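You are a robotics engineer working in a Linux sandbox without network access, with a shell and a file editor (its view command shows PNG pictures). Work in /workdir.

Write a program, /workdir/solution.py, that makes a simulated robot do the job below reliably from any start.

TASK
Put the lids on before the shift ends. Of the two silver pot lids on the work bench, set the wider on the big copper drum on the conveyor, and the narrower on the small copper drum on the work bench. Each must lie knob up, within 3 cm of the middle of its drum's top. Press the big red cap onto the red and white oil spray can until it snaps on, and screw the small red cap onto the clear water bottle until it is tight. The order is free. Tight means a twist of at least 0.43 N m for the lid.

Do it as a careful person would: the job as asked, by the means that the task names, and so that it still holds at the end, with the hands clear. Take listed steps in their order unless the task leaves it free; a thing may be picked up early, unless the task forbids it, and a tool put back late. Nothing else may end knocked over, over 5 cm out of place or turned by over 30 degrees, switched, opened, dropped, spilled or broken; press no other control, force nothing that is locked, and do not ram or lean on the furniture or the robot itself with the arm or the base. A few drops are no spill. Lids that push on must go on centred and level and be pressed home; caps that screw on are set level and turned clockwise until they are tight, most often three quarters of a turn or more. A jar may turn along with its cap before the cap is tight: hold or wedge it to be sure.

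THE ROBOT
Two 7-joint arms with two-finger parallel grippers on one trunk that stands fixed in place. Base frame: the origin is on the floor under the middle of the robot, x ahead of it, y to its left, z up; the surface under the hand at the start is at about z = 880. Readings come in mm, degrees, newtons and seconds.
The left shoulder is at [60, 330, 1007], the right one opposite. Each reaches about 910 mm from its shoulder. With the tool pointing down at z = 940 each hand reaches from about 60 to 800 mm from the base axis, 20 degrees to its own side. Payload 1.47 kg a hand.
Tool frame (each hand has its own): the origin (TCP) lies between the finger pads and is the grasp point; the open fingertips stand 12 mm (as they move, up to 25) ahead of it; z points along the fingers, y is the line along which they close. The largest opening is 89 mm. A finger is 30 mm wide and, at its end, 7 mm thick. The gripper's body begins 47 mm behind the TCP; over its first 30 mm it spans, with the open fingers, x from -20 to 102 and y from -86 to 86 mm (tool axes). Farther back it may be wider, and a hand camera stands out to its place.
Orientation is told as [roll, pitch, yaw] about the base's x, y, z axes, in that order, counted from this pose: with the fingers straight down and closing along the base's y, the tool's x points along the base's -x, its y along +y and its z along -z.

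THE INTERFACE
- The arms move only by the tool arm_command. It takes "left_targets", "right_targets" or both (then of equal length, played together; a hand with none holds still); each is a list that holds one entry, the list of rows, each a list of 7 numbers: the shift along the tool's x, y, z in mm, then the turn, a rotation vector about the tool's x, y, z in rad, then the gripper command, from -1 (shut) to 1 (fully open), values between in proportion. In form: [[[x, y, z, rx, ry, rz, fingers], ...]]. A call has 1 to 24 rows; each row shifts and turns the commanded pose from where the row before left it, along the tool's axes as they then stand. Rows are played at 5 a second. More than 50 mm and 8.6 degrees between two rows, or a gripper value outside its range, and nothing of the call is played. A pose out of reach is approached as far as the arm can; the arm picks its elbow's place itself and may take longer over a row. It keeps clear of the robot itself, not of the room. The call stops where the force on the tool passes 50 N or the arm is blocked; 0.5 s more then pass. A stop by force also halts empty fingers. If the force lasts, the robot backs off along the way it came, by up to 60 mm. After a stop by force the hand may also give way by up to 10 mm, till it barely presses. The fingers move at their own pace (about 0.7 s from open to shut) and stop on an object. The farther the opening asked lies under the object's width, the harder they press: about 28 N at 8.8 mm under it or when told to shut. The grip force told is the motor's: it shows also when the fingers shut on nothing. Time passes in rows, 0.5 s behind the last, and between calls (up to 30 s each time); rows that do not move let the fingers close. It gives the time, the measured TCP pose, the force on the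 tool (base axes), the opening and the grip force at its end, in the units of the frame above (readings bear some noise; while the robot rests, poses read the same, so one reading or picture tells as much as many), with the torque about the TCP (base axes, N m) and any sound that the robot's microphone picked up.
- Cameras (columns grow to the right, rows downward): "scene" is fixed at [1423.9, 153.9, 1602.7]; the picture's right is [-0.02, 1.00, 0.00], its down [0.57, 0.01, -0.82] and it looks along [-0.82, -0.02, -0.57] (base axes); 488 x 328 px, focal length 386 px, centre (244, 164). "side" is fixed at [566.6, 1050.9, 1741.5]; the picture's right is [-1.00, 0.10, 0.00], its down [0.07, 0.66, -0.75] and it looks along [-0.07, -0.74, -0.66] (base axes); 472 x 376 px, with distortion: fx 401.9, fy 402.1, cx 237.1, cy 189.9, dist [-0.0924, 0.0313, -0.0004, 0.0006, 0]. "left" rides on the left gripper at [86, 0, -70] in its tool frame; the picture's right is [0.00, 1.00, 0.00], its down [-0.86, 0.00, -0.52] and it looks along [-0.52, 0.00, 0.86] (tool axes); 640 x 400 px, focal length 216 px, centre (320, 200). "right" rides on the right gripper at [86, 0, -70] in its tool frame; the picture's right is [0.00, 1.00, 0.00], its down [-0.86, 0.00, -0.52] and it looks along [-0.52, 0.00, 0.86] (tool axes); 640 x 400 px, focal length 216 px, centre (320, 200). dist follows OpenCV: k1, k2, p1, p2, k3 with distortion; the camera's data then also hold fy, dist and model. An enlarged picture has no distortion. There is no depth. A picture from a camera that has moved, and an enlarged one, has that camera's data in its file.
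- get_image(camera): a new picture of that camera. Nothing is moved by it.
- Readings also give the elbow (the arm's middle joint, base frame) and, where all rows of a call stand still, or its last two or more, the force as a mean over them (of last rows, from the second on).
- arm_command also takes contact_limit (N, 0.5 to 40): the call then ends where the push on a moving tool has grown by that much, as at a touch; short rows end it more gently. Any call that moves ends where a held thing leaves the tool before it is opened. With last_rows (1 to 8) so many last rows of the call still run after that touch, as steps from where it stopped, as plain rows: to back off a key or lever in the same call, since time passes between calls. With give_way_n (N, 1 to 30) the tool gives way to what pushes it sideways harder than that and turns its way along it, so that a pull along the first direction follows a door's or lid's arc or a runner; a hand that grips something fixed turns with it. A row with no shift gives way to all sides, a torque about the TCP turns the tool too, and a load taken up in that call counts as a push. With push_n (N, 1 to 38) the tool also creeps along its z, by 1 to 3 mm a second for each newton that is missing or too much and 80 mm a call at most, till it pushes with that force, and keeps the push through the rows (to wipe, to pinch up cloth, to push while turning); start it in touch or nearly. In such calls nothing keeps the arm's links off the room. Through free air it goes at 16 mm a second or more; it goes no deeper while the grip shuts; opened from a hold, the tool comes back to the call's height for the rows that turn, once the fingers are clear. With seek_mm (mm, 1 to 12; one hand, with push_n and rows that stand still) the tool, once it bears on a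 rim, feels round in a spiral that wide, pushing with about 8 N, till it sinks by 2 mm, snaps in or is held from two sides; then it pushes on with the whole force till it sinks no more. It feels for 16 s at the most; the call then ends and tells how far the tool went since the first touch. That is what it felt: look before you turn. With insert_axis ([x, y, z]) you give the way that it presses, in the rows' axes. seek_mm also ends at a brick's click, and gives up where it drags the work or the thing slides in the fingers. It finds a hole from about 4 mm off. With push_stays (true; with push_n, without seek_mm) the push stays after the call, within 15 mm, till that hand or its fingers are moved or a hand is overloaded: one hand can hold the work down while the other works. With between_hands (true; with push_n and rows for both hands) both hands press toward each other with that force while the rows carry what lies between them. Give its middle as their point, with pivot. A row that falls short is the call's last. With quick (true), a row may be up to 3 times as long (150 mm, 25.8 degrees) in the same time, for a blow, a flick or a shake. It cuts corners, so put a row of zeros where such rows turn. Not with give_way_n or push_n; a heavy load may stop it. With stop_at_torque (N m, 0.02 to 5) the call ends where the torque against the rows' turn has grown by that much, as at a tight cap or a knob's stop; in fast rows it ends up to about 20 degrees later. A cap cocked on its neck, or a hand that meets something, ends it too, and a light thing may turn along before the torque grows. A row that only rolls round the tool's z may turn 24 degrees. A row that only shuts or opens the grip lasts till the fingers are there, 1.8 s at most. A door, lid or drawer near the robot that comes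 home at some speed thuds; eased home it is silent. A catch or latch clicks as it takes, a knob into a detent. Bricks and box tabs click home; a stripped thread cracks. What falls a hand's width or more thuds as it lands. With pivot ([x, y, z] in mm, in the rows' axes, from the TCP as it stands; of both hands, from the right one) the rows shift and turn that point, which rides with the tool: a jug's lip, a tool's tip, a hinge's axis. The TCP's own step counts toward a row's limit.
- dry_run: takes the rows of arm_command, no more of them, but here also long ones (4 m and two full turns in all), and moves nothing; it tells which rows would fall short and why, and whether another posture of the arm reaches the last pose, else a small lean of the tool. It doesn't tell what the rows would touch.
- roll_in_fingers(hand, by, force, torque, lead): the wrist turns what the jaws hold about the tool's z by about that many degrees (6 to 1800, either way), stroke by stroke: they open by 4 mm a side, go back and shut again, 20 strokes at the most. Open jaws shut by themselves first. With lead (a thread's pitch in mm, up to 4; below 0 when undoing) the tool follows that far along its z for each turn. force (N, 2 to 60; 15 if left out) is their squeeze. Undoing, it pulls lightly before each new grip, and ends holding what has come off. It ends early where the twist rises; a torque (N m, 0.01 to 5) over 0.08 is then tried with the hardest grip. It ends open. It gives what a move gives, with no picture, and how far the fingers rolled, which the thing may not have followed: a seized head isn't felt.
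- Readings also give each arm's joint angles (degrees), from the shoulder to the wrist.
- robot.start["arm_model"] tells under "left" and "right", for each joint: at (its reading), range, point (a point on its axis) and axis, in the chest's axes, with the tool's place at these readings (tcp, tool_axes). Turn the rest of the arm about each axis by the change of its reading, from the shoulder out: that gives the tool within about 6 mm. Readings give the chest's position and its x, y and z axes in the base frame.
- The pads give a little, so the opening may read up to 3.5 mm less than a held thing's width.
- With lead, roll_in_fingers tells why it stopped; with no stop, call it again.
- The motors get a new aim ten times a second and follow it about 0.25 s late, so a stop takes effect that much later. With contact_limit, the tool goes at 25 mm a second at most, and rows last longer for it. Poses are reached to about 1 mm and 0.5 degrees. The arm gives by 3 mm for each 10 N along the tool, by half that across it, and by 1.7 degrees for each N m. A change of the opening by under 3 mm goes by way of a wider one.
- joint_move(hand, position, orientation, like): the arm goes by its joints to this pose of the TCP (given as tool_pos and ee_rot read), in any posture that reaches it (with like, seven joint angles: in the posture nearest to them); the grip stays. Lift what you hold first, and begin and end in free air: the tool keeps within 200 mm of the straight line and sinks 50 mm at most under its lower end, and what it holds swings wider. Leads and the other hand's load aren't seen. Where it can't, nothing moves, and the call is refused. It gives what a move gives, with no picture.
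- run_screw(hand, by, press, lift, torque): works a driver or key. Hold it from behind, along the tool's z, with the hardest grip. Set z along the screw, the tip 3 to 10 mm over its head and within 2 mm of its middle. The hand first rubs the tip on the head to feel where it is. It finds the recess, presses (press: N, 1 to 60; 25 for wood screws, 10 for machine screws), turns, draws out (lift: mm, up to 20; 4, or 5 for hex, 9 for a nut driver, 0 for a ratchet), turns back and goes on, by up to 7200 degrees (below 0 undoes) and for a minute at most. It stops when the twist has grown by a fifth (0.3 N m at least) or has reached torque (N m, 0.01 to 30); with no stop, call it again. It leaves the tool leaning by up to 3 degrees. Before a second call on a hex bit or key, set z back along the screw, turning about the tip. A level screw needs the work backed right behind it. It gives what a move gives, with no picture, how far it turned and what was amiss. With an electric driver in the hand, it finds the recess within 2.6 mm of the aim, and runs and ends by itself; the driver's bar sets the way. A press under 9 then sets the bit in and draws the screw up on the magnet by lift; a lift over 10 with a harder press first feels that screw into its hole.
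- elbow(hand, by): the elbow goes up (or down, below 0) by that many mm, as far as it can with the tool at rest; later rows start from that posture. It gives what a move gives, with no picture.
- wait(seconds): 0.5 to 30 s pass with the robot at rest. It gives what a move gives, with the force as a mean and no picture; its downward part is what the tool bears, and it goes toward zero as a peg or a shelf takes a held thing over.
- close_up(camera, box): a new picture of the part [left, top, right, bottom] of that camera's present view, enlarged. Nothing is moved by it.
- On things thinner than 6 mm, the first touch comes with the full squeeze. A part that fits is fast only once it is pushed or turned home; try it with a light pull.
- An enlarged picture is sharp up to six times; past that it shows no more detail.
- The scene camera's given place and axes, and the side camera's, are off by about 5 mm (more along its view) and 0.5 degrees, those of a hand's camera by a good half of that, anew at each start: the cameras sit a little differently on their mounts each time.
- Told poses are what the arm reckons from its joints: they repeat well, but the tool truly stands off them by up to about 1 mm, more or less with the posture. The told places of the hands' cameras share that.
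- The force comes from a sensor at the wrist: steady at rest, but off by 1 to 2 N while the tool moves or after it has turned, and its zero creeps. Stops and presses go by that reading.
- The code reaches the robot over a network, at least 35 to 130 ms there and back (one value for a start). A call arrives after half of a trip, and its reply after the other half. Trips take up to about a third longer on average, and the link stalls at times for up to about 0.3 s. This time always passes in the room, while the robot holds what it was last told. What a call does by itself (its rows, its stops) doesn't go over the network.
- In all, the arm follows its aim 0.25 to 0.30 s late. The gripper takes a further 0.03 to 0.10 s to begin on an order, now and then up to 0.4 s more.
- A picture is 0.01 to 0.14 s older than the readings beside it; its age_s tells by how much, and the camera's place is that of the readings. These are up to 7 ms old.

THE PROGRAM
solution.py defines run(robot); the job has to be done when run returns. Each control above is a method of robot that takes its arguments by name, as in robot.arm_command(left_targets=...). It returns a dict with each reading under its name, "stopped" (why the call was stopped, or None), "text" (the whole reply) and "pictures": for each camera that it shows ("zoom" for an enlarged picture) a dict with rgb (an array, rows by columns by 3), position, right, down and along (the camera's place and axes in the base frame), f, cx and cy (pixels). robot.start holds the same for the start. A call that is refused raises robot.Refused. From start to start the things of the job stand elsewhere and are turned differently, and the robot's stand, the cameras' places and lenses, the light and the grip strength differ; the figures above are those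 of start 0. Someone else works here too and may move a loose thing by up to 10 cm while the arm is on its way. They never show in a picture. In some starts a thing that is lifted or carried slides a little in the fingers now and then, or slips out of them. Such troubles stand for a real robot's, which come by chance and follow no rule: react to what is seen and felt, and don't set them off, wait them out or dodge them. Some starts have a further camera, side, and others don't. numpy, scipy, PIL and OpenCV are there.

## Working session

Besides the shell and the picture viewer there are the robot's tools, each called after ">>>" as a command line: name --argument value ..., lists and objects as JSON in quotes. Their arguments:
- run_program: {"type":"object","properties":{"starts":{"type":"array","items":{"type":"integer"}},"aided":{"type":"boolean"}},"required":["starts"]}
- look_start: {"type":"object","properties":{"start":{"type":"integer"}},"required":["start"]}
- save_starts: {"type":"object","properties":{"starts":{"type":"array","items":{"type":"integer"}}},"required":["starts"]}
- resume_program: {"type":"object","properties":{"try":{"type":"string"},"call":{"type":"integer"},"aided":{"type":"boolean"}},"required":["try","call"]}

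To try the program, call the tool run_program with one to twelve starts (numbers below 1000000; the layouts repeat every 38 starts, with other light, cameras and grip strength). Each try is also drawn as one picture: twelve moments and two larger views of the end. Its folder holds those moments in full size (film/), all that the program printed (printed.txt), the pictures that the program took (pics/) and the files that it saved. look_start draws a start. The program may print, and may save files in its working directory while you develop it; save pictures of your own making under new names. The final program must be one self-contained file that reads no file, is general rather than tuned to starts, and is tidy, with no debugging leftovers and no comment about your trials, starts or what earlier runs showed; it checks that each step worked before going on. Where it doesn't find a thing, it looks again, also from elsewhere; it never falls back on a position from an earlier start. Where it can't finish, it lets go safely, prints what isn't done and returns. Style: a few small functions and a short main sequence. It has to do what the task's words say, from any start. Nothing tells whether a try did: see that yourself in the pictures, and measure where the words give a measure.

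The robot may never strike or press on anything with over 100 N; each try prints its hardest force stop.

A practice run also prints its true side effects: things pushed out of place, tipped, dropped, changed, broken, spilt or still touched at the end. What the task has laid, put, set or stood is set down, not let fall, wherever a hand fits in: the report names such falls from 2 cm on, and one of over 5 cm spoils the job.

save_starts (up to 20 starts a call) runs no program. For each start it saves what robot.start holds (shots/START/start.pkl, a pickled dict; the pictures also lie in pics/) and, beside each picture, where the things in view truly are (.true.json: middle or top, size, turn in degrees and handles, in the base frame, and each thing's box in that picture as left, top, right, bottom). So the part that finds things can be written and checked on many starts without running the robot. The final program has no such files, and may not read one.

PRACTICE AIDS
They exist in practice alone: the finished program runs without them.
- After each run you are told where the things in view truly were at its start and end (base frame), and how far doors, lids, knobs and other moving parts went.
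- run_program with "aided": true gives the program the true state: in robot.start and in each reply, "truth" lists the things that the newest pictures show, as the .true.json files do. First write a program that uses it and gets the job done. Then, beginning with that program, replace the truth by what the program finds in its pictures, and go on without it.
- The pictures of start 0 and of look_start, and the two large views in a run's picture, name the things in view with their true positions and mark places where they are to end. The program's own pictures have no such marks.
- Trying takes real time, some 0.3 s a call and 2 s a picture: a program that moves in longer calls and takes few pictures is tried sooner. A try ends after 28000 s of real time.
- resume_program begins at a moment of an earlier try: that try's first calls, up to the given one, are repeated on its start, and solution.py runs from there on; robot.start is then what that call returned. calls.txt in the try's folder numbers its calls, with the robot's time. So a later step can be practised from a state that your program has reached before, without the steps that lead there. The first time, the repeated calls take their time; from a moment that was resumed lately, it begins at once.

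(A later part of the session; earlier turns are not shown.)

```bash
cd /workdir && mkdir -p dev && cat > dev/summ.py <<'E'
import json,glob,pickle,os,numpy as np
def truth(s):
    out={}
    for f in glob.glob(f'/workdir/shots/{s}/pics/*.true.json'):
        for t in json.load(open(f))['things']:
            n=t['name']
            if n=='lid': n='bigcap' if t['size'][0]>50 else 'smallcap'
            out[n]=t
    return out
S=sorted(int(x) for x in os.listdir('/workdir/shots'))
if __name__=='__main__':
  names=set()
  for s in S: names|=set(truth(s))
  for n in sorted(names):
    print(n)
    for s in S:
        t=truth(s).get(n)
        if t: print('  ',s,t.get('centre',t.get('top')),t['size'],t.get('tilt'),t.get('foot_top_z'))
        else: print('  ',s,None)
  for s in S:
    d=pickle.load(open(f'/workdir/shots/{s}/start.pkl','rb'))
    print(s,d['left_tool_pos'],d['left_ee_rot'],d['right_tool_pos'],d['right_ee_rot'],d['chest position'],[ (k,p['rgb'].shape[:2],p['f'],p['position'].round().tolist()) for k,p in d['pictures'].items() if k in('scene','side')], d['pictures']['left']['f'],d['pictures']['left']['rgb'].shape)
E
python3 dev/summ.py > dev/summ.txt; wc dev/summ.txt; sed 's/\.0//g' dev/summ.txt
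```

```text
  607  4749 31028 dev/summ.txt
bigcap
   0 [330, 80, 903] [66, 66, 46] 0 [880, 925]
   1 None
   2 [380, -120, 903] [66, 66, 46] 0 [880, 925]
   3 [380, -170, 903] [66, 66, 46] 0 [880, 925]
   4 [380, -170, 903] [66, 66, 46] 0 [880, 925]
   6 [380, -70, 903] [66, 66, 46] 0 [880, 925]
   7 [330, -120, 903] [66, 66, 46] 0 [880, 925]
   8 [330, -70, 903] [66, 66, 46] 0 [880, 925]
   9 [430, -20, 903] [66, 66, 46] 0 [880, 925]
   10 [330, -20, 903] [66, 66, 46] 0 [880, 925]
   11 [330, -70, 903] [66, 66, 46] 0 [880, 925]
   12 [380, -20, 903] [66, 66, 46] 0 [880, 925]
   13 [330, -120, 903] [66, 66, 46] 0 [880, 925]
   14 [380, -70, 903] [66, 66, 46] 0 [880, 925]
   15 [330, -120, 903] [66, 66, 46] 0 [880, 925]
   16 [330, -20, 903] [66, 66, 46] 0 [880, 925]
   17 [330, -220, 903] [66, 66, 46] 0 [880, 925]
   18 [330, -120, 903] [66, 66, 46] 0 [880, 925]
   19 [330, 80, 903] [66, 66, 46] 0 [880, 925]
   20 [330, -70, 903] [66, 66, 46] 0 [880, 925]
   21 [380, -170, 903] [66, 66, 46] 0 [880, 925]
   22 [380, 130, 903] [66, 66, 46] 0 [880, 925]
   23 [380, -270, 903] [66, 66, 46] 0 [880, 925]
   24 [380, -120, 903] [66, 66, 46] 0 [880, 925]
   25 [380, -70, 903] [66, 66, 46] 0 [880, 925]
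   26 [380, 130, 903] [66, 66, 46] 0 [880, 925]
   28 [380, -20, 903] [66, 66, 46] 0 [880, 925]
   29 [430, -70, 903] [66, 66, 46] 0 [880, 925]
   30 [330, -120, 903] [66, 66, 46] 0 [880, 925]
   31 [330, -120, 903] [66, 66, 46] 0 [880, 925]
   32 [380, -120, 903] [66, 66, 46] 0 [880, 925]
   33 [380, -70, 903] [66, 66, 46] 0 [880, 925]
   34 [380, 230, 903] [66, 66, 46] 0 [880, 925]
   35 [380, -70, 903] [66, 66, 46] 0 [880, 925]
   36 [380, 30, 903] [66, 66, 46] 0 [880, 925]
   37 [330, 80, 903] [66, 66, 46] 0 [880, 925]
   38 [330, 80, 903] [66, 66, 46] 0 [880, 925]
bolt
   0 None
   1 None
   2 None
   3 None
   4 None
   6 None
   7 None
   8 None
   9 None
   10 None
   11 None
   12 None
   13 None
   14 None
   15 None
   16 None
   17 [438, 540, 889] [58, 20, 17] 0 [880, 897]
   18 None
   19 None
   20 None
   21 None
   22 None
   23 None
   24 None
   25 None
   26 None
   28 None
   29 None
   30 None
   31 None
   32 None
   33 None
   34 None
   35 None
   36 None
   37 None
   38 None
drum small top
   0 [560, 450, 1000] [129, 129] None None
   1 [565, 301, 1000] [129, 129] None None
   2 [568, 248, 1000] [129, 129] None None
   3 [610, 200, 1000] [129, 129] None None
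   4 [610, 200, 1000] [129, 129] None None
   6 [610, 300, 1000] [129, 129] None None
   7 [498, 250, 1000] [129, 129] None None
   8 [542, 295, 1000] [129, 129] None None
   9 [633, 322, 1000] [129, 129] None None
   10 [509, 348, 1000] [129, 129] None None
   11 [543, 269, 1000] [129, 129] None None
   12 [610, 350, 1000] [129, 129] None None
   13 [560, 250, 1000] [129, 129] None None
   14 [610, 300, 1000] [129, 129] None None
   15 [510, 216, 1000] [129, 129] None None
   16 [560, 350, 1000] [129, 129] None None
   17 [560, 150, 1000] [129, 129] None None
   18 [510, 248, 1000] [129, 129] None None
   19 [560, 450, 1000] [129, 129] None None
   20 [560, 300, 1000] [129, 129] None None
   21 [586, 170, 1000] [129, 129] None None
   22 [562, 474, 1000] [129, 129] None None
   23 [610, 100, 1000] [129, 129] None None
   24 [593, 186, 1000] [129, 129] None None
   25 [505, 312, 1000] [129, 129] None None
   26 [610, 500, 1000] [129, 129] None None
   28 [610, 350, 1000] [129, 129] None None
   29 [637, 257, 1000] [129, 129] None None
   30 [560, 250, 1000] [129, 129] None None
   31 [566, 256, 1000] [129, 129] None None
   32 [583, 231, 1000] [129, 129] None None
   33 [610, 300, 1000] [129, 129] None None
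   34 [610, 600, 1000] [129, 129] None None
   35 [591, 255, 1000] [129, 129] None None
   36 [610, 400, 1000] [129, 129] None None
   37 [572, 457, 1000] [129, 129] None None
   38 [560, 450, 1000] [129, 129] None None
hand brush
   0 None
   1 None
   2 None
   3 None
   4 None
   6 None
   7 None
   8 None
   9 None
   10 None
   11 None
   12 None
   13 None
   14 None
   15 None
   16 None
   17 [650, 470, 919] [284, 36, 78] 0 [880, 958]
   18 None
   19 None
   20 None
   21 None
   22 None
   23 None
   24 None
   25 None
   26 None
   28 None
   29 None
   30 None
   31 None
   32 None
   33 None
   34 None
   35 None
   36 None
   37 None
   38 None
ink pad
   0 None
   1 None
   2 None
   3 None
   4 None
   6 None
   7 None
   8 None
   9 None
   10 None
   11 None
   12 None
   13 None
   14 None
   15 None
   16 None
   17 [393, 725, 888] [110, 144, 16] 0 [880, 896]
   18 None
   19 None
   20 None
   21 None
   22 None
   23 None
   24 None
   25 None
   26 None
   28 None
   29 None
   30 None
   31 None
   32 None
   33 None
   34 None
   35 None
   36 None
   37 None
   38 None
metal lid
   0 [587, 201, 911] [175, 175, 62] 0 [880, 942]
   1 [633, 80, 911] [175, 175, 62] 0 [880, 942]
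   2 [604, -40, 911] [175, 175, 62] 0 [880, 942]
   3 [630, -36, 911] [175, 175, 62] 0 [880, 942]
   4 [633, -70, 911] [175, 175, 62] 0 [880, 942]
   6 [591, 25, 911] [175, 175, 62] 0 [880, 942]
   7 [500, -17, 911] [175, 175, 62] 0 [880, 942]
   8 [535, 24, 911] [175, 175, 62] 0 [880, 942]
   9 [664, 84, 911] [175, 175, 62] 0 [880, 942]
   10 [515, 117, 911] [175, 175, 62] 0 [880, 942]
   11 [583, 30, 911] [175, 175, 62] 0 [880, 942]
   12 [583, 91, 911] [175, 175, 62] 0 [880, 942]
   13 [549, 5, 911] [175, 175, 62] 0 [880, 942]
   14 [596, -18, 911] [175, 175, 62] 0 [880, 942]
   15 [547, -11, 911] [175, 175, 62] 0 [880, 942]
   16 [557, 10, 911] [175, 175, 62] 0 [880, 942]
   17 [568, -146, 911] [175, 175, 62] 0 [880, 942]
   18 [529, -20, 911] [175, 175, 62] 0 [880, 942]
   19 [555, 129, 911] [175, 175, 62] 0 [880, 942]
   20 [550, 17, 911] [175, 175, 62] 0 [880, 942]
   21 [605, -57, 911] [175, 175, 62] 0 [880, 942]
   22 [544, 160, 911] [175, 175, 62] 0 [880, 942]
   23 [606, -195, 911] [175, 175, 62] 0 [880, 942]
   24 [610, -87, 911] [175, 175, 62] 0 [880, 942]
   25 [613, 84, 911] [175, 175, 62] 0 [880, 942]
   26 [635, 275, 911] [175, 175, 62] 0 [880, 942]
   28 [606, 69, 911] [175, 175, 62] 0 [880, 942]
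   29 [608, -39, 911] [175, 175, 62] 0 [880, 942]
   30 [583, -20, 911] [175, 175, 62] 0 [880, 942]
   31 [491, 14, 911] [175, 175, 62] 0 [880, 942]
   32 [567, 9, 911] [175, 175, 62] 0 [880, 942]
   33 [589, 50, 911] [175, 175, 62] 0 [880, 942]
   34 [633, 330, 911] [175, 175, 62] 0 [880, 942]
   35 [633, 30, 911] [175, 175, 62] 0 [880, 942]
   36 [573, 85, 911] [175, 175, 62] 0 [880, 942]
   37 [484, 218, 911] [175, 175, 62] 0 [880, 942]
   38 [587, 201, 911] [175, 175, 62] 0 [880, 942]
nut
   0 None
   1 None
   2 None
   3 None
   4 None
   6 None
   7 None
   8 None
   9 None
   10 None
   11 None
   12 None
   13 None
   14 None
   15 None
   16 None
   17 [595, 295, 884] [19, 16, 8] 0 [880, 888]
   18 None
   19 None
   20 None
   21 None
   22 None
   23 None
   24 None
   25 None
   26 None
   28 None
   29 None
   30 None
   31 None
   32 None
   33 None
   34 None
   35 None
   36 None
   37 None
   38 None
penetrating oil can
   0 [421, 53, 961] [66, 66, 162] 0 [880, 1041]
   1 [396, 117, 961] [66, 66, 162] 0 [880, 1041]
   2 [339, -17, 961] [66, 66, 162] 0 [880, 1041]
   3 [268, 43, 961] [66, 66, 162] 0 [880, 1041]
   4 [348, -26, 961] [66, 66, 162] 0 [880, 1041]
   6 [368, -174, 961] [66, 66, 162] 0 [880, 1041]
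   7 [213, -39, 961] [66, 66, 162] 0 [880, 1041]
   8 [211, 51, 961] [66, 66, 162] 0 [880, 1041]
   9 [379, -122, 961] [66, 66, 162] 0 [880, 1041]
   10 [224, 113, 961] [66, 66, 162] 0 [880, 1041]
   11 [421, -29, 961] [66, 66, 162] 0 [880, 1041]
   12 [417, -159, 961] [66, 66, 162] 0 [880, 1041]
   13 [227, -104, 961] [66, 66, 162] 0 [880, 1041]
   14 [284, 6, 961] [66, 66, 162] 0 [880, 1041]
   15 [343, 43, 961] [66, 66, 162] 0 [880, 1041]
   16 [240, 135, 961] [66, 66, 162] 0 [880, 1041]
   17 [291, 35, 961] [66, 66, 162] 0 [880, 1041]
   18 [427, -239, 961] [66, 66, 162] 0 [880, 1041]
   19 [237, 208, 961] [66, 66, 162] 0 [880, 1041]
   20 [321, 64, 961] [66, 66, 162] 0 [880, 1041]
   21 [304, -65, 961] [66, 66, 162] 0 [880, 1041]
   22 [270, 139, 961] [66, 66, 162] 0 [880, 1041]
   23 [461, -125, 961] [66, 66, 162] 0 [880, 1041]
   24 [343, -214, 961] [66, 66, 162] 0 [880, 1041]
   25 [443, -208, 961] [66, 66, 162] 0 [880, 1041]
   26 [483, 228, 961] [66, 66, 162] 0 [880, 1041]
   28 [304, 93, 961] [66, 66, 162] 0 [880, 1041]
   29 [319, -101, 961] [66, 66, 162] 0 [880, 1041]
   30 [425, -84, 961] [66, 66, 162] 0 [880, 1041]
   31 [280, 17, 961] [66, 66, 162] 0 [880, 1041]
   32 [421, -28, 961] [66, 66, 162] 0 [880, 1041]
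   33 [364, -162, 961] [66, 66, 162] 0 [880, 1041]
   34 [482, 416, 961] [66, 66, 162] 0 [880, 1041]
   35 [470, 10, 961] [66, 66, 162] 0 [880, 1041]
   36 [389, 148, 961] [66, 66, 162] 0 [880, 1041]
   37 [238, 75, 961] [66, 66, 162] 0 [880, 1041]
   38 [421, 53, 961] [66, 66, 162] 0 [880, 1041]
polish tin
   0 None
   1 None
   2 None
   3 None
   4 None
   6 None
   7 None
   8 None
   9 None
   10 None
   11 None
   12 None
   13 None
   14 None
   15 None
   16 None
   17 [515, 520, 893] [108, 108, 27] 0 [880, 907]
   18 None
   19 None
   20 None
   21 None
   22 None
   23 None
   24 None
   25 None
   26 None
   28 None
   29 None
   30 None
   31 None
   32 None
   33 None
   34 None
   35 None
   36 None
   37 None
   38 None
rinse water bottle
   0 [410, -113, 1001] [76, 76, 243] 0 [880, 1123]
   1 [415, -224, 1001] [76, 76, 243] 0 [880, 1123]
   2 [413, -323, 1001] [76, 76, 243] 0 [880, 1123]
   3 [409, -355, 1001] [76, 76, 243] 0 [880, 1123]
   4 [478, -262, 1001] [76, 76, 243] 0 [880, 1123]
   6 [259, -96, 1001] [76, 76, 243] 0 [880, 1123]
   7 [211, -198, 1001] [76, 76, 243] 0 [880, 1123]
   8 [176, -343, 1003] [76, 76, 243] 22 [873, 1132]
   9 [491, -332, 1001] [76, 76, 243] 0 [880, 1123]
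   10 [270, -153, 1001] [76, 76, 243] 0 [880, 1123]
   11 [242, -255, 1001] [76, 76, 243] 0 [880, 1123]
   12 [456, -268, 1001] [76, 76, 243] 0 [880, 1123]
   13 [413, -413, 1001] [76, 76, 243] 0 [880, 1123]
   14 [265, -98, 1001] [76, 76, 243] 0 [880, 1123]
   15 [231, -212, 1001] [76, 76, 243] 0 [880, 1123]
   16 [258, -166, 1001] [76, 76, 243] 0 [880, 1123]
   17 [233, -236, 1001] [76, 76, 243] 0 [880, 1123]
   18 [228, -333, 1001] [76, 76, 243] 0 [880, 1123]
   19 [303, -87, 1001] [76, 76, 243] 0 [880, 1123]
   20 [397, -326, 1001] [76, 76, 243] 0 [880, 1123]
   21 [414, -347, 1001] [76, 76, 243] 0 [880, 1123]
   22 [366, -16, 1001] [76, 76, 243] 0 [880, 1123]
   23 [332, -526, 1001] [76, 76, 243] 0 [880, 1123]
   24 [425, -364, 1001] [76, 76, 243] 0 [880, 1123]
   25 [481, -81, 1001] [76, 76, 243] 0 [880, 1123]
   26 [319, -133, 1001] [76, 76, 243] 0 [880, 1123]
   28 [280, -122, 1001] [76, 76, 243] 0 [880, 1123]
   29 [437, -197, 1001] [76, 76, 243] 0 [880, 1123]
   30 [393, -398, 1001] [76, 76, 243] 0 [880, 1123]
   31 [408, -421, 1001] [76, 76, 243] 0 [880, 1123]
   32 [444, -316, 1001] [76, 76, 243] 0 [880, 1123]
   33 [481, -352, 1001] [76, 76, 243] 0 [880, 1123]
   34 [382, 72, 1001] [76, 76, 243] 0 [880, 1123]
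   35 [471, -326, 1001] [76, 76, 243] 0 [880, 1123]
   36 [298, -78, 1001] [76, 76, 243] 0 [880, 1123]
   37 [208, -174, 1001] [76, 76, 243] 0 [880, 1123]
   38 [410, -113, 1001] [76, 76, 243] 0 [880, 1123]
sanding block
   0 None
   1 None
   2 None
   3 None
   4 None
   6 None
   7 None
   8 None
   9 None
   10 None
   11 None
   12 None
   13 None
   14 None
   15 None
   16 None
   17 [520, 370, 895] [110, 62, 30] 0 [880, 910]
   18 None
   19 None
   20 None
   21 None
   22 None
   23 None
   24 None
   25 None
   26 None
   28 None
   29 None
   30 None
   31 None
   32 None
   33 None
   34 None
   35 None
   36 None
   37 None
   38 None
second copper drum top
   0 [895, 4, 1024] [156, 156] None None
   1 [922, 166, 1024] [156, 156] None None
   2 [930, -160, 1024] [156, 156] None None
   3 [939, -163, 1024] [156, 156] None None
   4 [953, -244, 1024] [156, 156] None None
   6 [918, -128, 1024] [156, 156] None None
   7 [921, -142, 1024] [156, 156] None None
   8 [868, -107, 1024] [156, 156] None None
   9 [922, 224, 1024] [156, 156] None None
   10 [878, -32, 1024] [156, 156] None None
   11 [922, -89, 1024] [156, 156] None None
   12 [911, -129, 1024] [156, 156] None None
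   13 [912, -170, 1024] [156, 156] None None
   14 [899, -67, 1024] [156, 156] None None
   15 [883, -109, 1024] [156, 156] None None
   16 [877, 107, 1024] [156, 156] None None
   17 [923, -182, 1024] [156, 156] None None
   18 [896, -82, 1024] [156, 156] None None
   19 [915, 59, 1024] [156, 156] None None
   20 [882, -129, 1024] [156, 156] None None
   21 [890, -253, 1024] [156, 156] None None
   22 [935, 156, 1024] [156, 156] None None
   23 [910, -252, 1024] [156, 156] None None
   24 [937, -161, 1024] [156, 156] None None
   25 [901, 173, 1024] [156, 156] None None
   26 [920, 266, 1024] [156, 156] None None
   28 [924, -161, 1024] [156, 156] None None
   29 [930, 155, 1024] [156, 156] None None
   30 [894, -142, 1024] [156, 156] None None
   31 [903, -87, 1024] [156, 156] None None
   32 [911, -87, 1024] [156, 156] None None
   33 [913, 80, 1024] [156, 156] None None
   34 [933, 118, 1024] [156, 156] None None
   35 [928, -137, 1024] [156, 156] None None
   36 [903, 68, 1024] [156, 156] None None
   37 [892, 76, 1024] [156, 156] None None
   38 [895, 4, 1024] [156, 156] None None
small copper drum
   0 [560, 450, 940] [215, 215, 120] 0 [880, 1000]
   1 None
   2 [568, 248, 940] [215, 215, 120] 0 [880, 1000]
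   3 [610, 200, 940] [215, 215, 120] 0 [880, 1000]
   4 [610, 200, 940] [215, 215, 120] 0 [880, 1000]
   6 [610, 300, 940] [215, 215, 120] 0 [880, 1000]
   7 [498, 250, 940] [215, 215, 120] 0 [880, 1000]
   8 [542, 295, 940] [215, 215, 120] 0 [880, 1000]
   9 [633, 322, 940] [215, 215, 120] 0 [880, 1000]
   10 [509, 348, 940] [215, 215, 120] 0 [880, 1000]
   11 [543, 269, 940] [215, 215, 120] 0 [880, 1000]
   12 None
   13 [560, 250, 940] [215, 215, 120] 0 [880, 1000]
   14 [610, 300, 940] [215, 215, 120] 0 [880, 1000]
   15 [510, 216, 940] [215, 215, 120] 0 [880, 1000]
   16 [560, 350, 940] [215, 215, 120] 0 [880, 1000]
   17 [560, 150, 940] [215, 215, 120] 0 [880, 1000]
   18 [510, 248, 940] [215, 215, 120] 0 [880, 1000]
   19 None
   20 [560, 300, 940] [215, 215, 120] 0 [880, 1000]
   21 [586, 170, 940] [215, 215, 120] 0 [880, 1000]
   22 None
   23 [610, 100, 940] [215, 215, 120] 0 [880, 1000]
   24 [593, 186, 940] [215, 215, 120] 0 [880, 1000]
   25 [505, 312, 940] [215, 215, 120] 0 [880, 1000]
   26 None
   28 [610, 350, 940] [215, 215, 120] 0 [880, 1000]
   29 [637, 257, 940] [215, 215, 120] 0 [880, 1000]
   30 [560, 250, 940] [215, 215, 120] 0 [880, 1000]
   31 [566, 256, 940] [215, 215, 120] 0 [880, 1000]
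   32 [583, 231, 940] [215, 215, 120] 0 [880, 1000]
   33 [610, 300, 940] [215, 215, 120] 0 [880, 1000]
   34 None
   35 None
   36 [610, 400, 940] [215, 215, 120] 0 [880, 1000]
   37 None
   38 None
small pot lid
   0 [247, 512, 911] [140, 140, 62] 0 [880, 942]
   1 [310, 305, 911] [140, 140, 62] 0 [880, 942]
   2 [330, 288, 911] [140, 140, 62] 0 [880, 942]
   3 [354, 271, 911] [140, 140, 62] 0 [880, 942]
   4 [333, 163, 911] [140, 140, 62] 0 [880, 942]
   6 [319, 99, 911] [140, 140, 62] 0 [880, 942]
   7 [247, 124, 911] [140, 140, 62] 0 [880, 942]
   8 [320, 246, 911] [140, 140, 62] 0 [880, 942]
   9 [349, 463, 911] [140, 140, 62] 0 [880, 942]
   10 [282, 475, 911] [140, 140, 62] 0 [880, 942]
   11 [263, 273, 911] [140, 140, 62] 0 [880, 942]
   12 [393, 413, 911] [140, 140, 62] 0 [880, 942]
   13 [243, 144, 911] [140, 140, 62] 0 [880, 942]
   14 [364, 169, 911] [140, 140, 62] 0 [880, 942]
   15 [248, 263, 911] [140, 140, 62] 0 [880, 942]
   16 [340, 358, 911] [140, 140, 62] 0 [880, 942]
   17 [295, 234, 911] [140, 140, 62] 0 [880, 942]
   18 [275, 380, 911] [140, 140, 62] 0 [880, 942]
   19 [339, 408, 911] [140, 140, 62] 0 [880, 942]
   20 [354, 301, 911] [140, 140, 62] 0 [880, 942]
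   21 [299, 85, 911] [140, 140, 62] 0 [880, 942]
   22 [318, 367, 911] [140, 140, 62] 0 [880, 942]
   23 [342, 196, 911] [140, 140, 62] 0 [880, 942]
   24 [320, 217, 911] [140, 140, 62] 0 [880, 942]
   25 [282, 103, 911] [140, 140, 62] 0 [880, 942]
   26 [388, 622, 911] [140, 140, 62] 0 [880, 942]
   28 [373, 330, 911] [140, 140, 62] 0 [880, 942]
   29 [396, 166, 911] [140, 140, 62] 0 [880, 942]
   30 [357, 129, 911] [140, 140, 62] 0 [880, 942]
   31 [360, 280, 911] [140, 140, 62] 0 [880, 942]
   32 [303, 210, 911] [140, 140, 62] 0 [880, 942]
   33 [327, 254, 911] [140, 140, 62] 0 [880, 942]
   34 [291, 720, 911] [140, 140, 62] 0 [880, 942]
   35 [337, 165, 911] [140, 140, 62] 0 [880, 942]
   36 [384, 316, 911] [140, 140, 62] 0 [880, 942]
   37 [300, 536, 911] [140, 140, 62] 0 [880, 942]
   38 [247, 512, 911] [140, 140, 62] 0 [880, 942]
smallcap
   0 [550, -30, 891] [35, 35, 22] 0 [880, 902]
   1 None
   2 [600, -230, 891] [35, 35, 22] 0 [880, 902]
   3 None
   4 None
   6 [600, -180, 891] [35, 35, 22] 0 [880, 902]
   7 [550, -230, 891] [35, 35, 22] 0 [880, 902]
   8 [550, -180, 891] [35, 35, 22] 0 [880, 902]
   9 None
   10 None
   11 None
   12 None
   13 [550, -230, 891] [35, 35, 22] 0 [880, 902]
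   14 None
   15 [550, -230, 891] [35, 35, 22] 0 [880, 902]
   16 None
   17 None
   18 [550, -230, 891] [35, 35, 22] 0 [880, 902]
   19 [550, -30, 891] [35, 35, 22] 0 [880, 902]
   20 [550, -180, 891] [35, 35, 22] 0 [880, 902]
   21 [600, -280, 891] [35, 35, 22] 0 [880, 902]
   22 [600, 20, 891] [35, 35, 22] 0 [880, 902]
   23 None
   24 None
   25 [600, -180, 891] [35, 35, 22] 0 [880, 902]
   26 [600, 20, 891] [35, 35, 22] 0 [880, 902]
   28 None
   29 None
   30 [550, -230, 891] [35, 35, 22] 0 [880, 902]
   31 None
   32 [600, -230, 891] [35, 35, 22] 0 [880, 902]
   33 None
   34 None
   35 [600, -180, 891] [35, 35, 22] 0 [880, 902]
   36 [600, -80, 891] [35, 35, 22] 0 [880, 902]
   37 [550, -30, 891] [35, 35, 22] 0 [880, 902]
   38 [550, -30, 891] [35, 35, 22] 0 [880, 902]
0 [321.6, 223.3, 1234.1] [0, 0, 0] [309.9, -83.3, 1254.5] [0, 0, -0.1] [0, -0.1, 1007.1] [('scene', (328, 488), 385.9, [1424, 154, 1603]), ('side', (376, 472), 401.9, [567, 1051, 1742])] 216.1 (400, 640, 3)
1 [269.2, 173.3, 1319.3] [0, 0, 0] [326.6, -330.3, 1230.5] [0, -0.1, -0.1] [0, -0.3, 1006.9] [('scene', (328, 488), 433.5, [442, -583, 1877]), ('side', (376, 472), 328.2, [1069, -294, 1877])] 216.1 (400, 640, 3)
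2 [308.7, 85.1, 1297.8] [-0.2, -0.1, 0] [327, -330, 1229.4] [-0.1, 0, 0] [0.1, -0.1, 1007.2] [('scene', (328, 488), 400.2, [1081, 300, 1923]), ('side', (376, 472), 392.5, [449, 852, 1658])] 216.1 (400, 640, 3)
3 [316.6, 52.7, 1256.2] [0.1, 0, 0] [255.5, -194.3, 1312.3] [0.1, 0, -0.1] [0.1, 0, 1007.1] [('scene', (328, 488), 389.2, [691, -803, 1756]), ('side', (376, 472), 322.8, [649, 567, 1945])] 216.1 (400, 640, 3)
4 [387.6, 56.3, 1234.1] [0, 0, 0] [345.5, -184.6, 1274] [-0.3, 0, -0.2] [-0, 0, 1007] [('scene', (328, 488), 396.4, [725, -784, 1794]), ('side', (376, 472), 423.3, [1142, 828, 2028])] 216.1 (400, 640, 3)
6 [364.1, 144.6, 1233.9] [0, 0, 0] [352.9, -170.7, 1233.6] [-0.1, 0.1, -0.1] [-0, 0.1, 1007] [('scene', (328, 488), 431, [1118, 387, 1890]), ('side', (376, 472), 339.6, [854, -493, 1889])] 216.1 (400, 640, 3)
7 [315.9, 55, 1272.2] [0, 0, 0] [341.2, -192.3, 1278.5] [0.1, 0, 0] [0.1, -0.1, 1007] [('scene', (328, 488), 297.5, [1227, -464, 1678]), ('side', (376, 472), 370.6, [1247, 524, 1678])] 216.1 (400, 640, 3)
8 [310.7, 79, 1255.3] [-0.1, 0, 0.1] [327.1, -330.3, 1255] [0, 0, 0] [-0, -0.1, 1007.1] [('scene', (328, 488), 450.6, [916, -1064, 1765]), ('side', (376, 472), 366.6, [1235, 330, 1585])] 216.1 (400, 640, 3)
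9 [372.2, 123, 1233.6] [0, 0.1, 0.1] [304.3, -100.3, 1298.9] [0, 0, 0] [-0.1, 0.1, 1006.9] [('scene', (328, 488), 422.4, [1055, -457, 1844]), ('side', (376, 472), 337.7, [835, 690, 1895])] 216.1 (400, 640, 3)
10 [277.6, 160.5, 1284.5] [0, -0.1, 0] [313.5, -66, 1279.1] [0, 0, -0.1] [0.1, -0.1, 1007.2] [('scene', (328, 488), 303.8, [713, -420, 1930]), ('side', (376, 472), 362.8, [509, 1017, 1745])] 216.1 (400, 640, 3)
11 [305.6, 96.2, 1266.8] [0, -0.1, 0] [327, -329.9, 1266.4] [0, 0, 0.1] [-0.1, -0.1, 1007.1] [('scene', (328, 488), 283.8, [1252, -228, 1776]), ('side', (376, 472), 316.9, [1031, 599, 1776])] 216.1 (400, 640, 3)
12 [296.3, 121.3, 1283.6] [-0.1, -0.1, -0.1] [297.3, -119.6, 1288.5] [0.1, -0.1, -0.1] [-0.1, -0.2, 1007] [('scene', (328, 488), 450.6, [883, 918, 2130]), ('side', (376, 472), 324, [600, -565, 1865])] 216.1 (400, 640, 3)
13 [313.5, 62.9, 1233.8] [0, 0, -0.1] [326.2, -217.4, 1268.2] [0, 0.1, -0.1] [-0, -0.2, 1007] [('scene', (328, 488), 387, [1074, 383, 1797]), ('side', (376, 472), 457.3, [1132, 1042, 2314])] 216.1 (400, 640, 3)
14 [376, 111.8, 1233.9] [0, 0, 0] [289.1, -138, 1278.2] [0, 0, 0] [-0.1, 0.1, 1007] [('scene', (328, 488), 322.1, [1215, 170, 1824]), ('side', (376, 472), 341.4, [587, -596, 1824])] 216.1 (400, 640, 3)
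15 [373.7, 117.9, 1234.3] [0, 0, 0] [340.5, -193.7, 1260.4] [0, 0.1, 0] [0, -0.1, 1006.9] [('scene', (328, 488), 275, [1104, -234, 1829]), ('side', (376, 472), 333.3, [1079, 603, 1681])] 216.1 (400, 640, 3)
16 [351.7, 172.4, 1264.7] [0, 0, 0] [307.6, -89.3, 1280.8] [0, 0, 0] [0, -0.1, 1006.9] [('scene', (328, 488), 377.1, [702, -611, 1671]), ('side', (376, 472), 380.5, [962, 516, 1820])] 216.1 (400, 640, 3)
17 [327.2, 329.8, 918] [0, 0, 0] [326.6, -330.1, 1229.3] [-0.1, 0, 0] [-0.1, -0, 1007.1] [('scene', (328, 488), 442.3, [1318, 282, 1666]), ('side', (376, 472), 312.7, [831, 640, 1822])] 216.1 (400, 640, 3)
18 [376.5, 107.8, 1233.9] [0.1, 0, 0] [387.1, -253.2, 1258.8] [0, 0, 0.1] [-0.1, -0, 1007] [('scene', (328, 488), 303.6, [1128, -33, 1947]), ('side', (376, 472), 362.4, [813, 593, 1947])] 216.1 (400, 640, 3)
19 [317.2, 229.9, 1279.5] [0, 0, 0] [388.4, -52, 1281.8] [0, 0, -0.1] [-0, 0.1, 1007] [('scene', (328, 488), 418.8, [1184, 745, 1632]), ('side', (376, 472), 328.8, [1368, 109, 1632])] 216.1 (400, 640, 3)
20 [363.2, 145.6, 1234.1] [0.2, 0, 0] [358.4, -157.8, 1234.1] [0, 0, 0] [0.2, -0.1, 1007] [('scene', (328, 488), 403.9, [1034, 297, 1878]), ('side', (376, 472), 315.6, [743, 804, 1612])] 216.1 (400, 640, 3)
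21 [458.5, 61.4, 1233.6] [0.2, -0.1, 0] [320.3, -225.9, 1233.8] [0, 0, 0] [-0.1, -0.1, 1007] [('scene', (328, 488), 364.1, [1249, -374, 2165]), ('side', (376, 472), 457.3, [818, -804, 2166])] 216.1 (400, 640, 3)
22 [268.6, 284.4, 1279] [0, 0, -0.1] [462.3, -8.4, 1233.7] [0, 0, 0] [0.1, -0, 1007.2] [('scene', (328, 488), 422.4, [853, 1036, 1644]), ('side', (376, 472), 336.4, [1388, 261, 1644])] 216.1 (400, 640, 3)
23 [320.2, -7.5, 1233.3] [0.2, 0, 0] [221.7, -230.8, 1336.9] [-0.1, 0.1, 0] [0.1, -0.1, 1006.9] [('scene', (328, 488), 387, [1327, 143, 1818]), ('side', (376, 472), 457.3, [949, -1166, 2044])] 216.1 (400, 640, 3)
24 [460.7, 43.2, 1234.1] [0, 0, 0] [283.5, -270.3, 1233.7] [0, 0, 0] [0.1, 0.2, 1007.2] [('scene', (328, 488), 407.7, [1079, 605, 1711]), ('side', (376, 472), 457.3, [1676, 80, 1917])] 216.1 (400, 640, 3)
25 [353.3, 169.4, 1257.9] [0, 0.1, 0] [365.6, -140.1, 1233.5] [-0.1, 0.1, 0] [0, -0.2, 1007.1] [('scene', (328, 488), 315.5, [996, -250, 1823]), ('side', (376, 472), 454.6, [727, -1029, 1708])] 216.1 (400, 640, 3)
26 [231.8, 221.4, 1333.4] [0.2, -0.1, 0.2] [460.7, -44.3, 1233.7] [0.1, 0, 0] [-0, 0, 1006.9] [('scene', (328, 488), 393.8, [773, 995, 1802]), ('side', (376, 472), 457.3, [1109, -597, 2038])] 216.1 (400, 640, 3)
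28 [335.2, 202.3, 1234.1] [0, 0, 0] [302.6, -104.6, 1262.1] [0.1, -0.1, -0.1] [-0, 0, 1007] [('scene', (328, 488), 388.7, [708, -710, 1759]), ('side', (376, 472), 367.5, [691, 894, 1759])] 216.1 (400, 640, 3)
29 [379.5, 95.4, 1234.3] [0, -0.1, -0.1] [283, -149.6, 1323.2] [0, 0, 0] [0.1, -0.1, 1006.9] [('scene', (328, 488), 440.6, [912, -477, 1842]), ('side', (376, 472), 371.4, [901, 586, 1842])] 216.1 (400, 640, 3)
30 [388.9, 51.8, 1291.5] [0.1, 0.1, 0.2] [318.6, -227.9, 1233.6] [0, 0, 0.1] [0, -0, 1007.2] [('scene', (328, 488), 395.7, [651, -658, 1813]), ('side', (376, 472), 330, [1138, 60, 1813])] 216.1 (400, 640, 3)
31 [314, 67.1, 1233.3] [0.1, 0, 0.1] [286.8, -142.9, 1275.1] [0, 0, -0.1] [0.1, 0, 1007.2] [('scene', (328, 488), 364, [670, -670, 1859]), ('side', (376, 472), 354.9, [1238, -484, 1618])] 216.1 (400, 640, 3)
32 [302, 106.9, 1277.4] [0, 0, -0.1] [330.2, -210.8, 1233.7] [0, 0, 0] [-0, -0, 1007.1] [('scene', (328, 488), 372.7, [513, 707, 1783]), ('side', (376, 472), 419.3, [839, -688, 1783])] 216.1 (400, 640, 3)
33 [372.7, 120.3, 1234.2] [-0.1, 0, 0] [326.9, -330, 1234] [0, 0, 0] [0.2, 0.1, 1007.1] [('scene', (328, 488), 398.5, [687, -641, 1859]), ('side', (376, 472), 312.7, [696, 795, 1681])] 216.1 (400, 640, 3)
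34 [186.2, 260.9, 1328.1] [0, -0.1, 0] [320.2, 6.5, 1234] [0, 0, 0] [-0.1, 0, 1007.1] [('scene', (328, 488), 282.6, [1102, -295, 1732]), ('side', (376, 472), 348.2, [889, 980, 1962])] 216.1 (400, 640, 3)
35 [307.3, 90.5, 1279.5] [0, 0, 0] [350.6, -174, 1258.4] [-0.1, -0.1, 0] [0.1, 0.1, 1007] [('scene', (328, 488), 381.5, [1030, 538, 1759]), ('side', (376, 472), 457.3, [479, 966, 1994])] 216.1 (400, 640, 3)
36 [308.6, 241.2, 1233.6] [0, 0.1, 0.1] [377.2, -104.7, 1233.9] [0, 0, 0] [0.1, -0.1, 1006.7] [('scene', (328, 488), 404.6, [1275, 418, 1668]), ('side', (376, 472), 457.3, [1840, 612, 2122])] 216.1 (400, 640, 3)
37 [248.9, 202.2, 1314.2] [0, 0, 0] [319.4, -30.4, 1267.9] [0, 0, -0.1] [0.1, -0, 1007.1] [('scene', (328, 488), 268.8, [1142, 75, 1862]), ('side', (376, 472), 443.4, [681, 1155, 2045])] 216.1 (400, 640, 3)
38 [251.2, 198.6, 1301.7] [0, 0, -0.1] [460.9, -39.6, 1233.5] [0, 0.2, 0] [0, -0.1, 1007] [('scene', (328, 488), 417.6, [735, 924, 1852]), ('side', (376, 472), 362.1, [1241, 278, 1852])] 216.1 (400, 640, 3)
```

```bash
cd /workdir && cat > dev/mont.py <<'E'
import sys,cv2,numpy as np
sys.path.insert(0,'/workdir/dev')
from summ import S
def mont(ims,cols):
    h=max(i.shape[0] for i in ims); w=max(i.shape[1] for i in ims)
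    rows=(len(ims)+cols-1)//cols
    out=np.zeros((rows*h,cols*w,3),np.uint8)
    for k,i in enumerate(ims):
        out[k//cols*h:k//cols*h+i.shape[0],k%cols*w:k%cols*w+i.shape[1]]=i
    return out
if __name__=='__main__':
  for cam in ['scene','side','left','right']:
    n=12 if cam in('scene','side') else 9
    for j in range(0,len(S),n):
        ims=[]
        for s in S[j:j+n]:
            im=cv2.imread(f'/workdir/shots/{s}/pics/000_{cam}.png'); cv2.putText(im,str(s),(5,25),0,0.8,(0,255,255),2); ims.append(im)
        cv2.imwrite(f'/workdir/dev/m_{cam}_{j//n}.jpg',mont(ims,4 if n==12 else 3),[1,92])
E
python3 dev/mont.py; ls dev
```

```text
m_left_0.jpg
m_left_1.jpg
m_left_2.jpg
m_left_3.jpg
m_left_4.jpg
m_right_0.jpg
m_right_1.jpg
m_right_2.jpg
m_right_3.jpg
m_right_4.jpg
m_scene_0.jpg
m_scene_1.jpg
m_scene_2.jpg
m_scene_3.jpg
m_side_0.jpg
m_side_1.jpg
m_side_2.jpg
m_side_3.jpg
mont.py
summ.py
summ.txt
```

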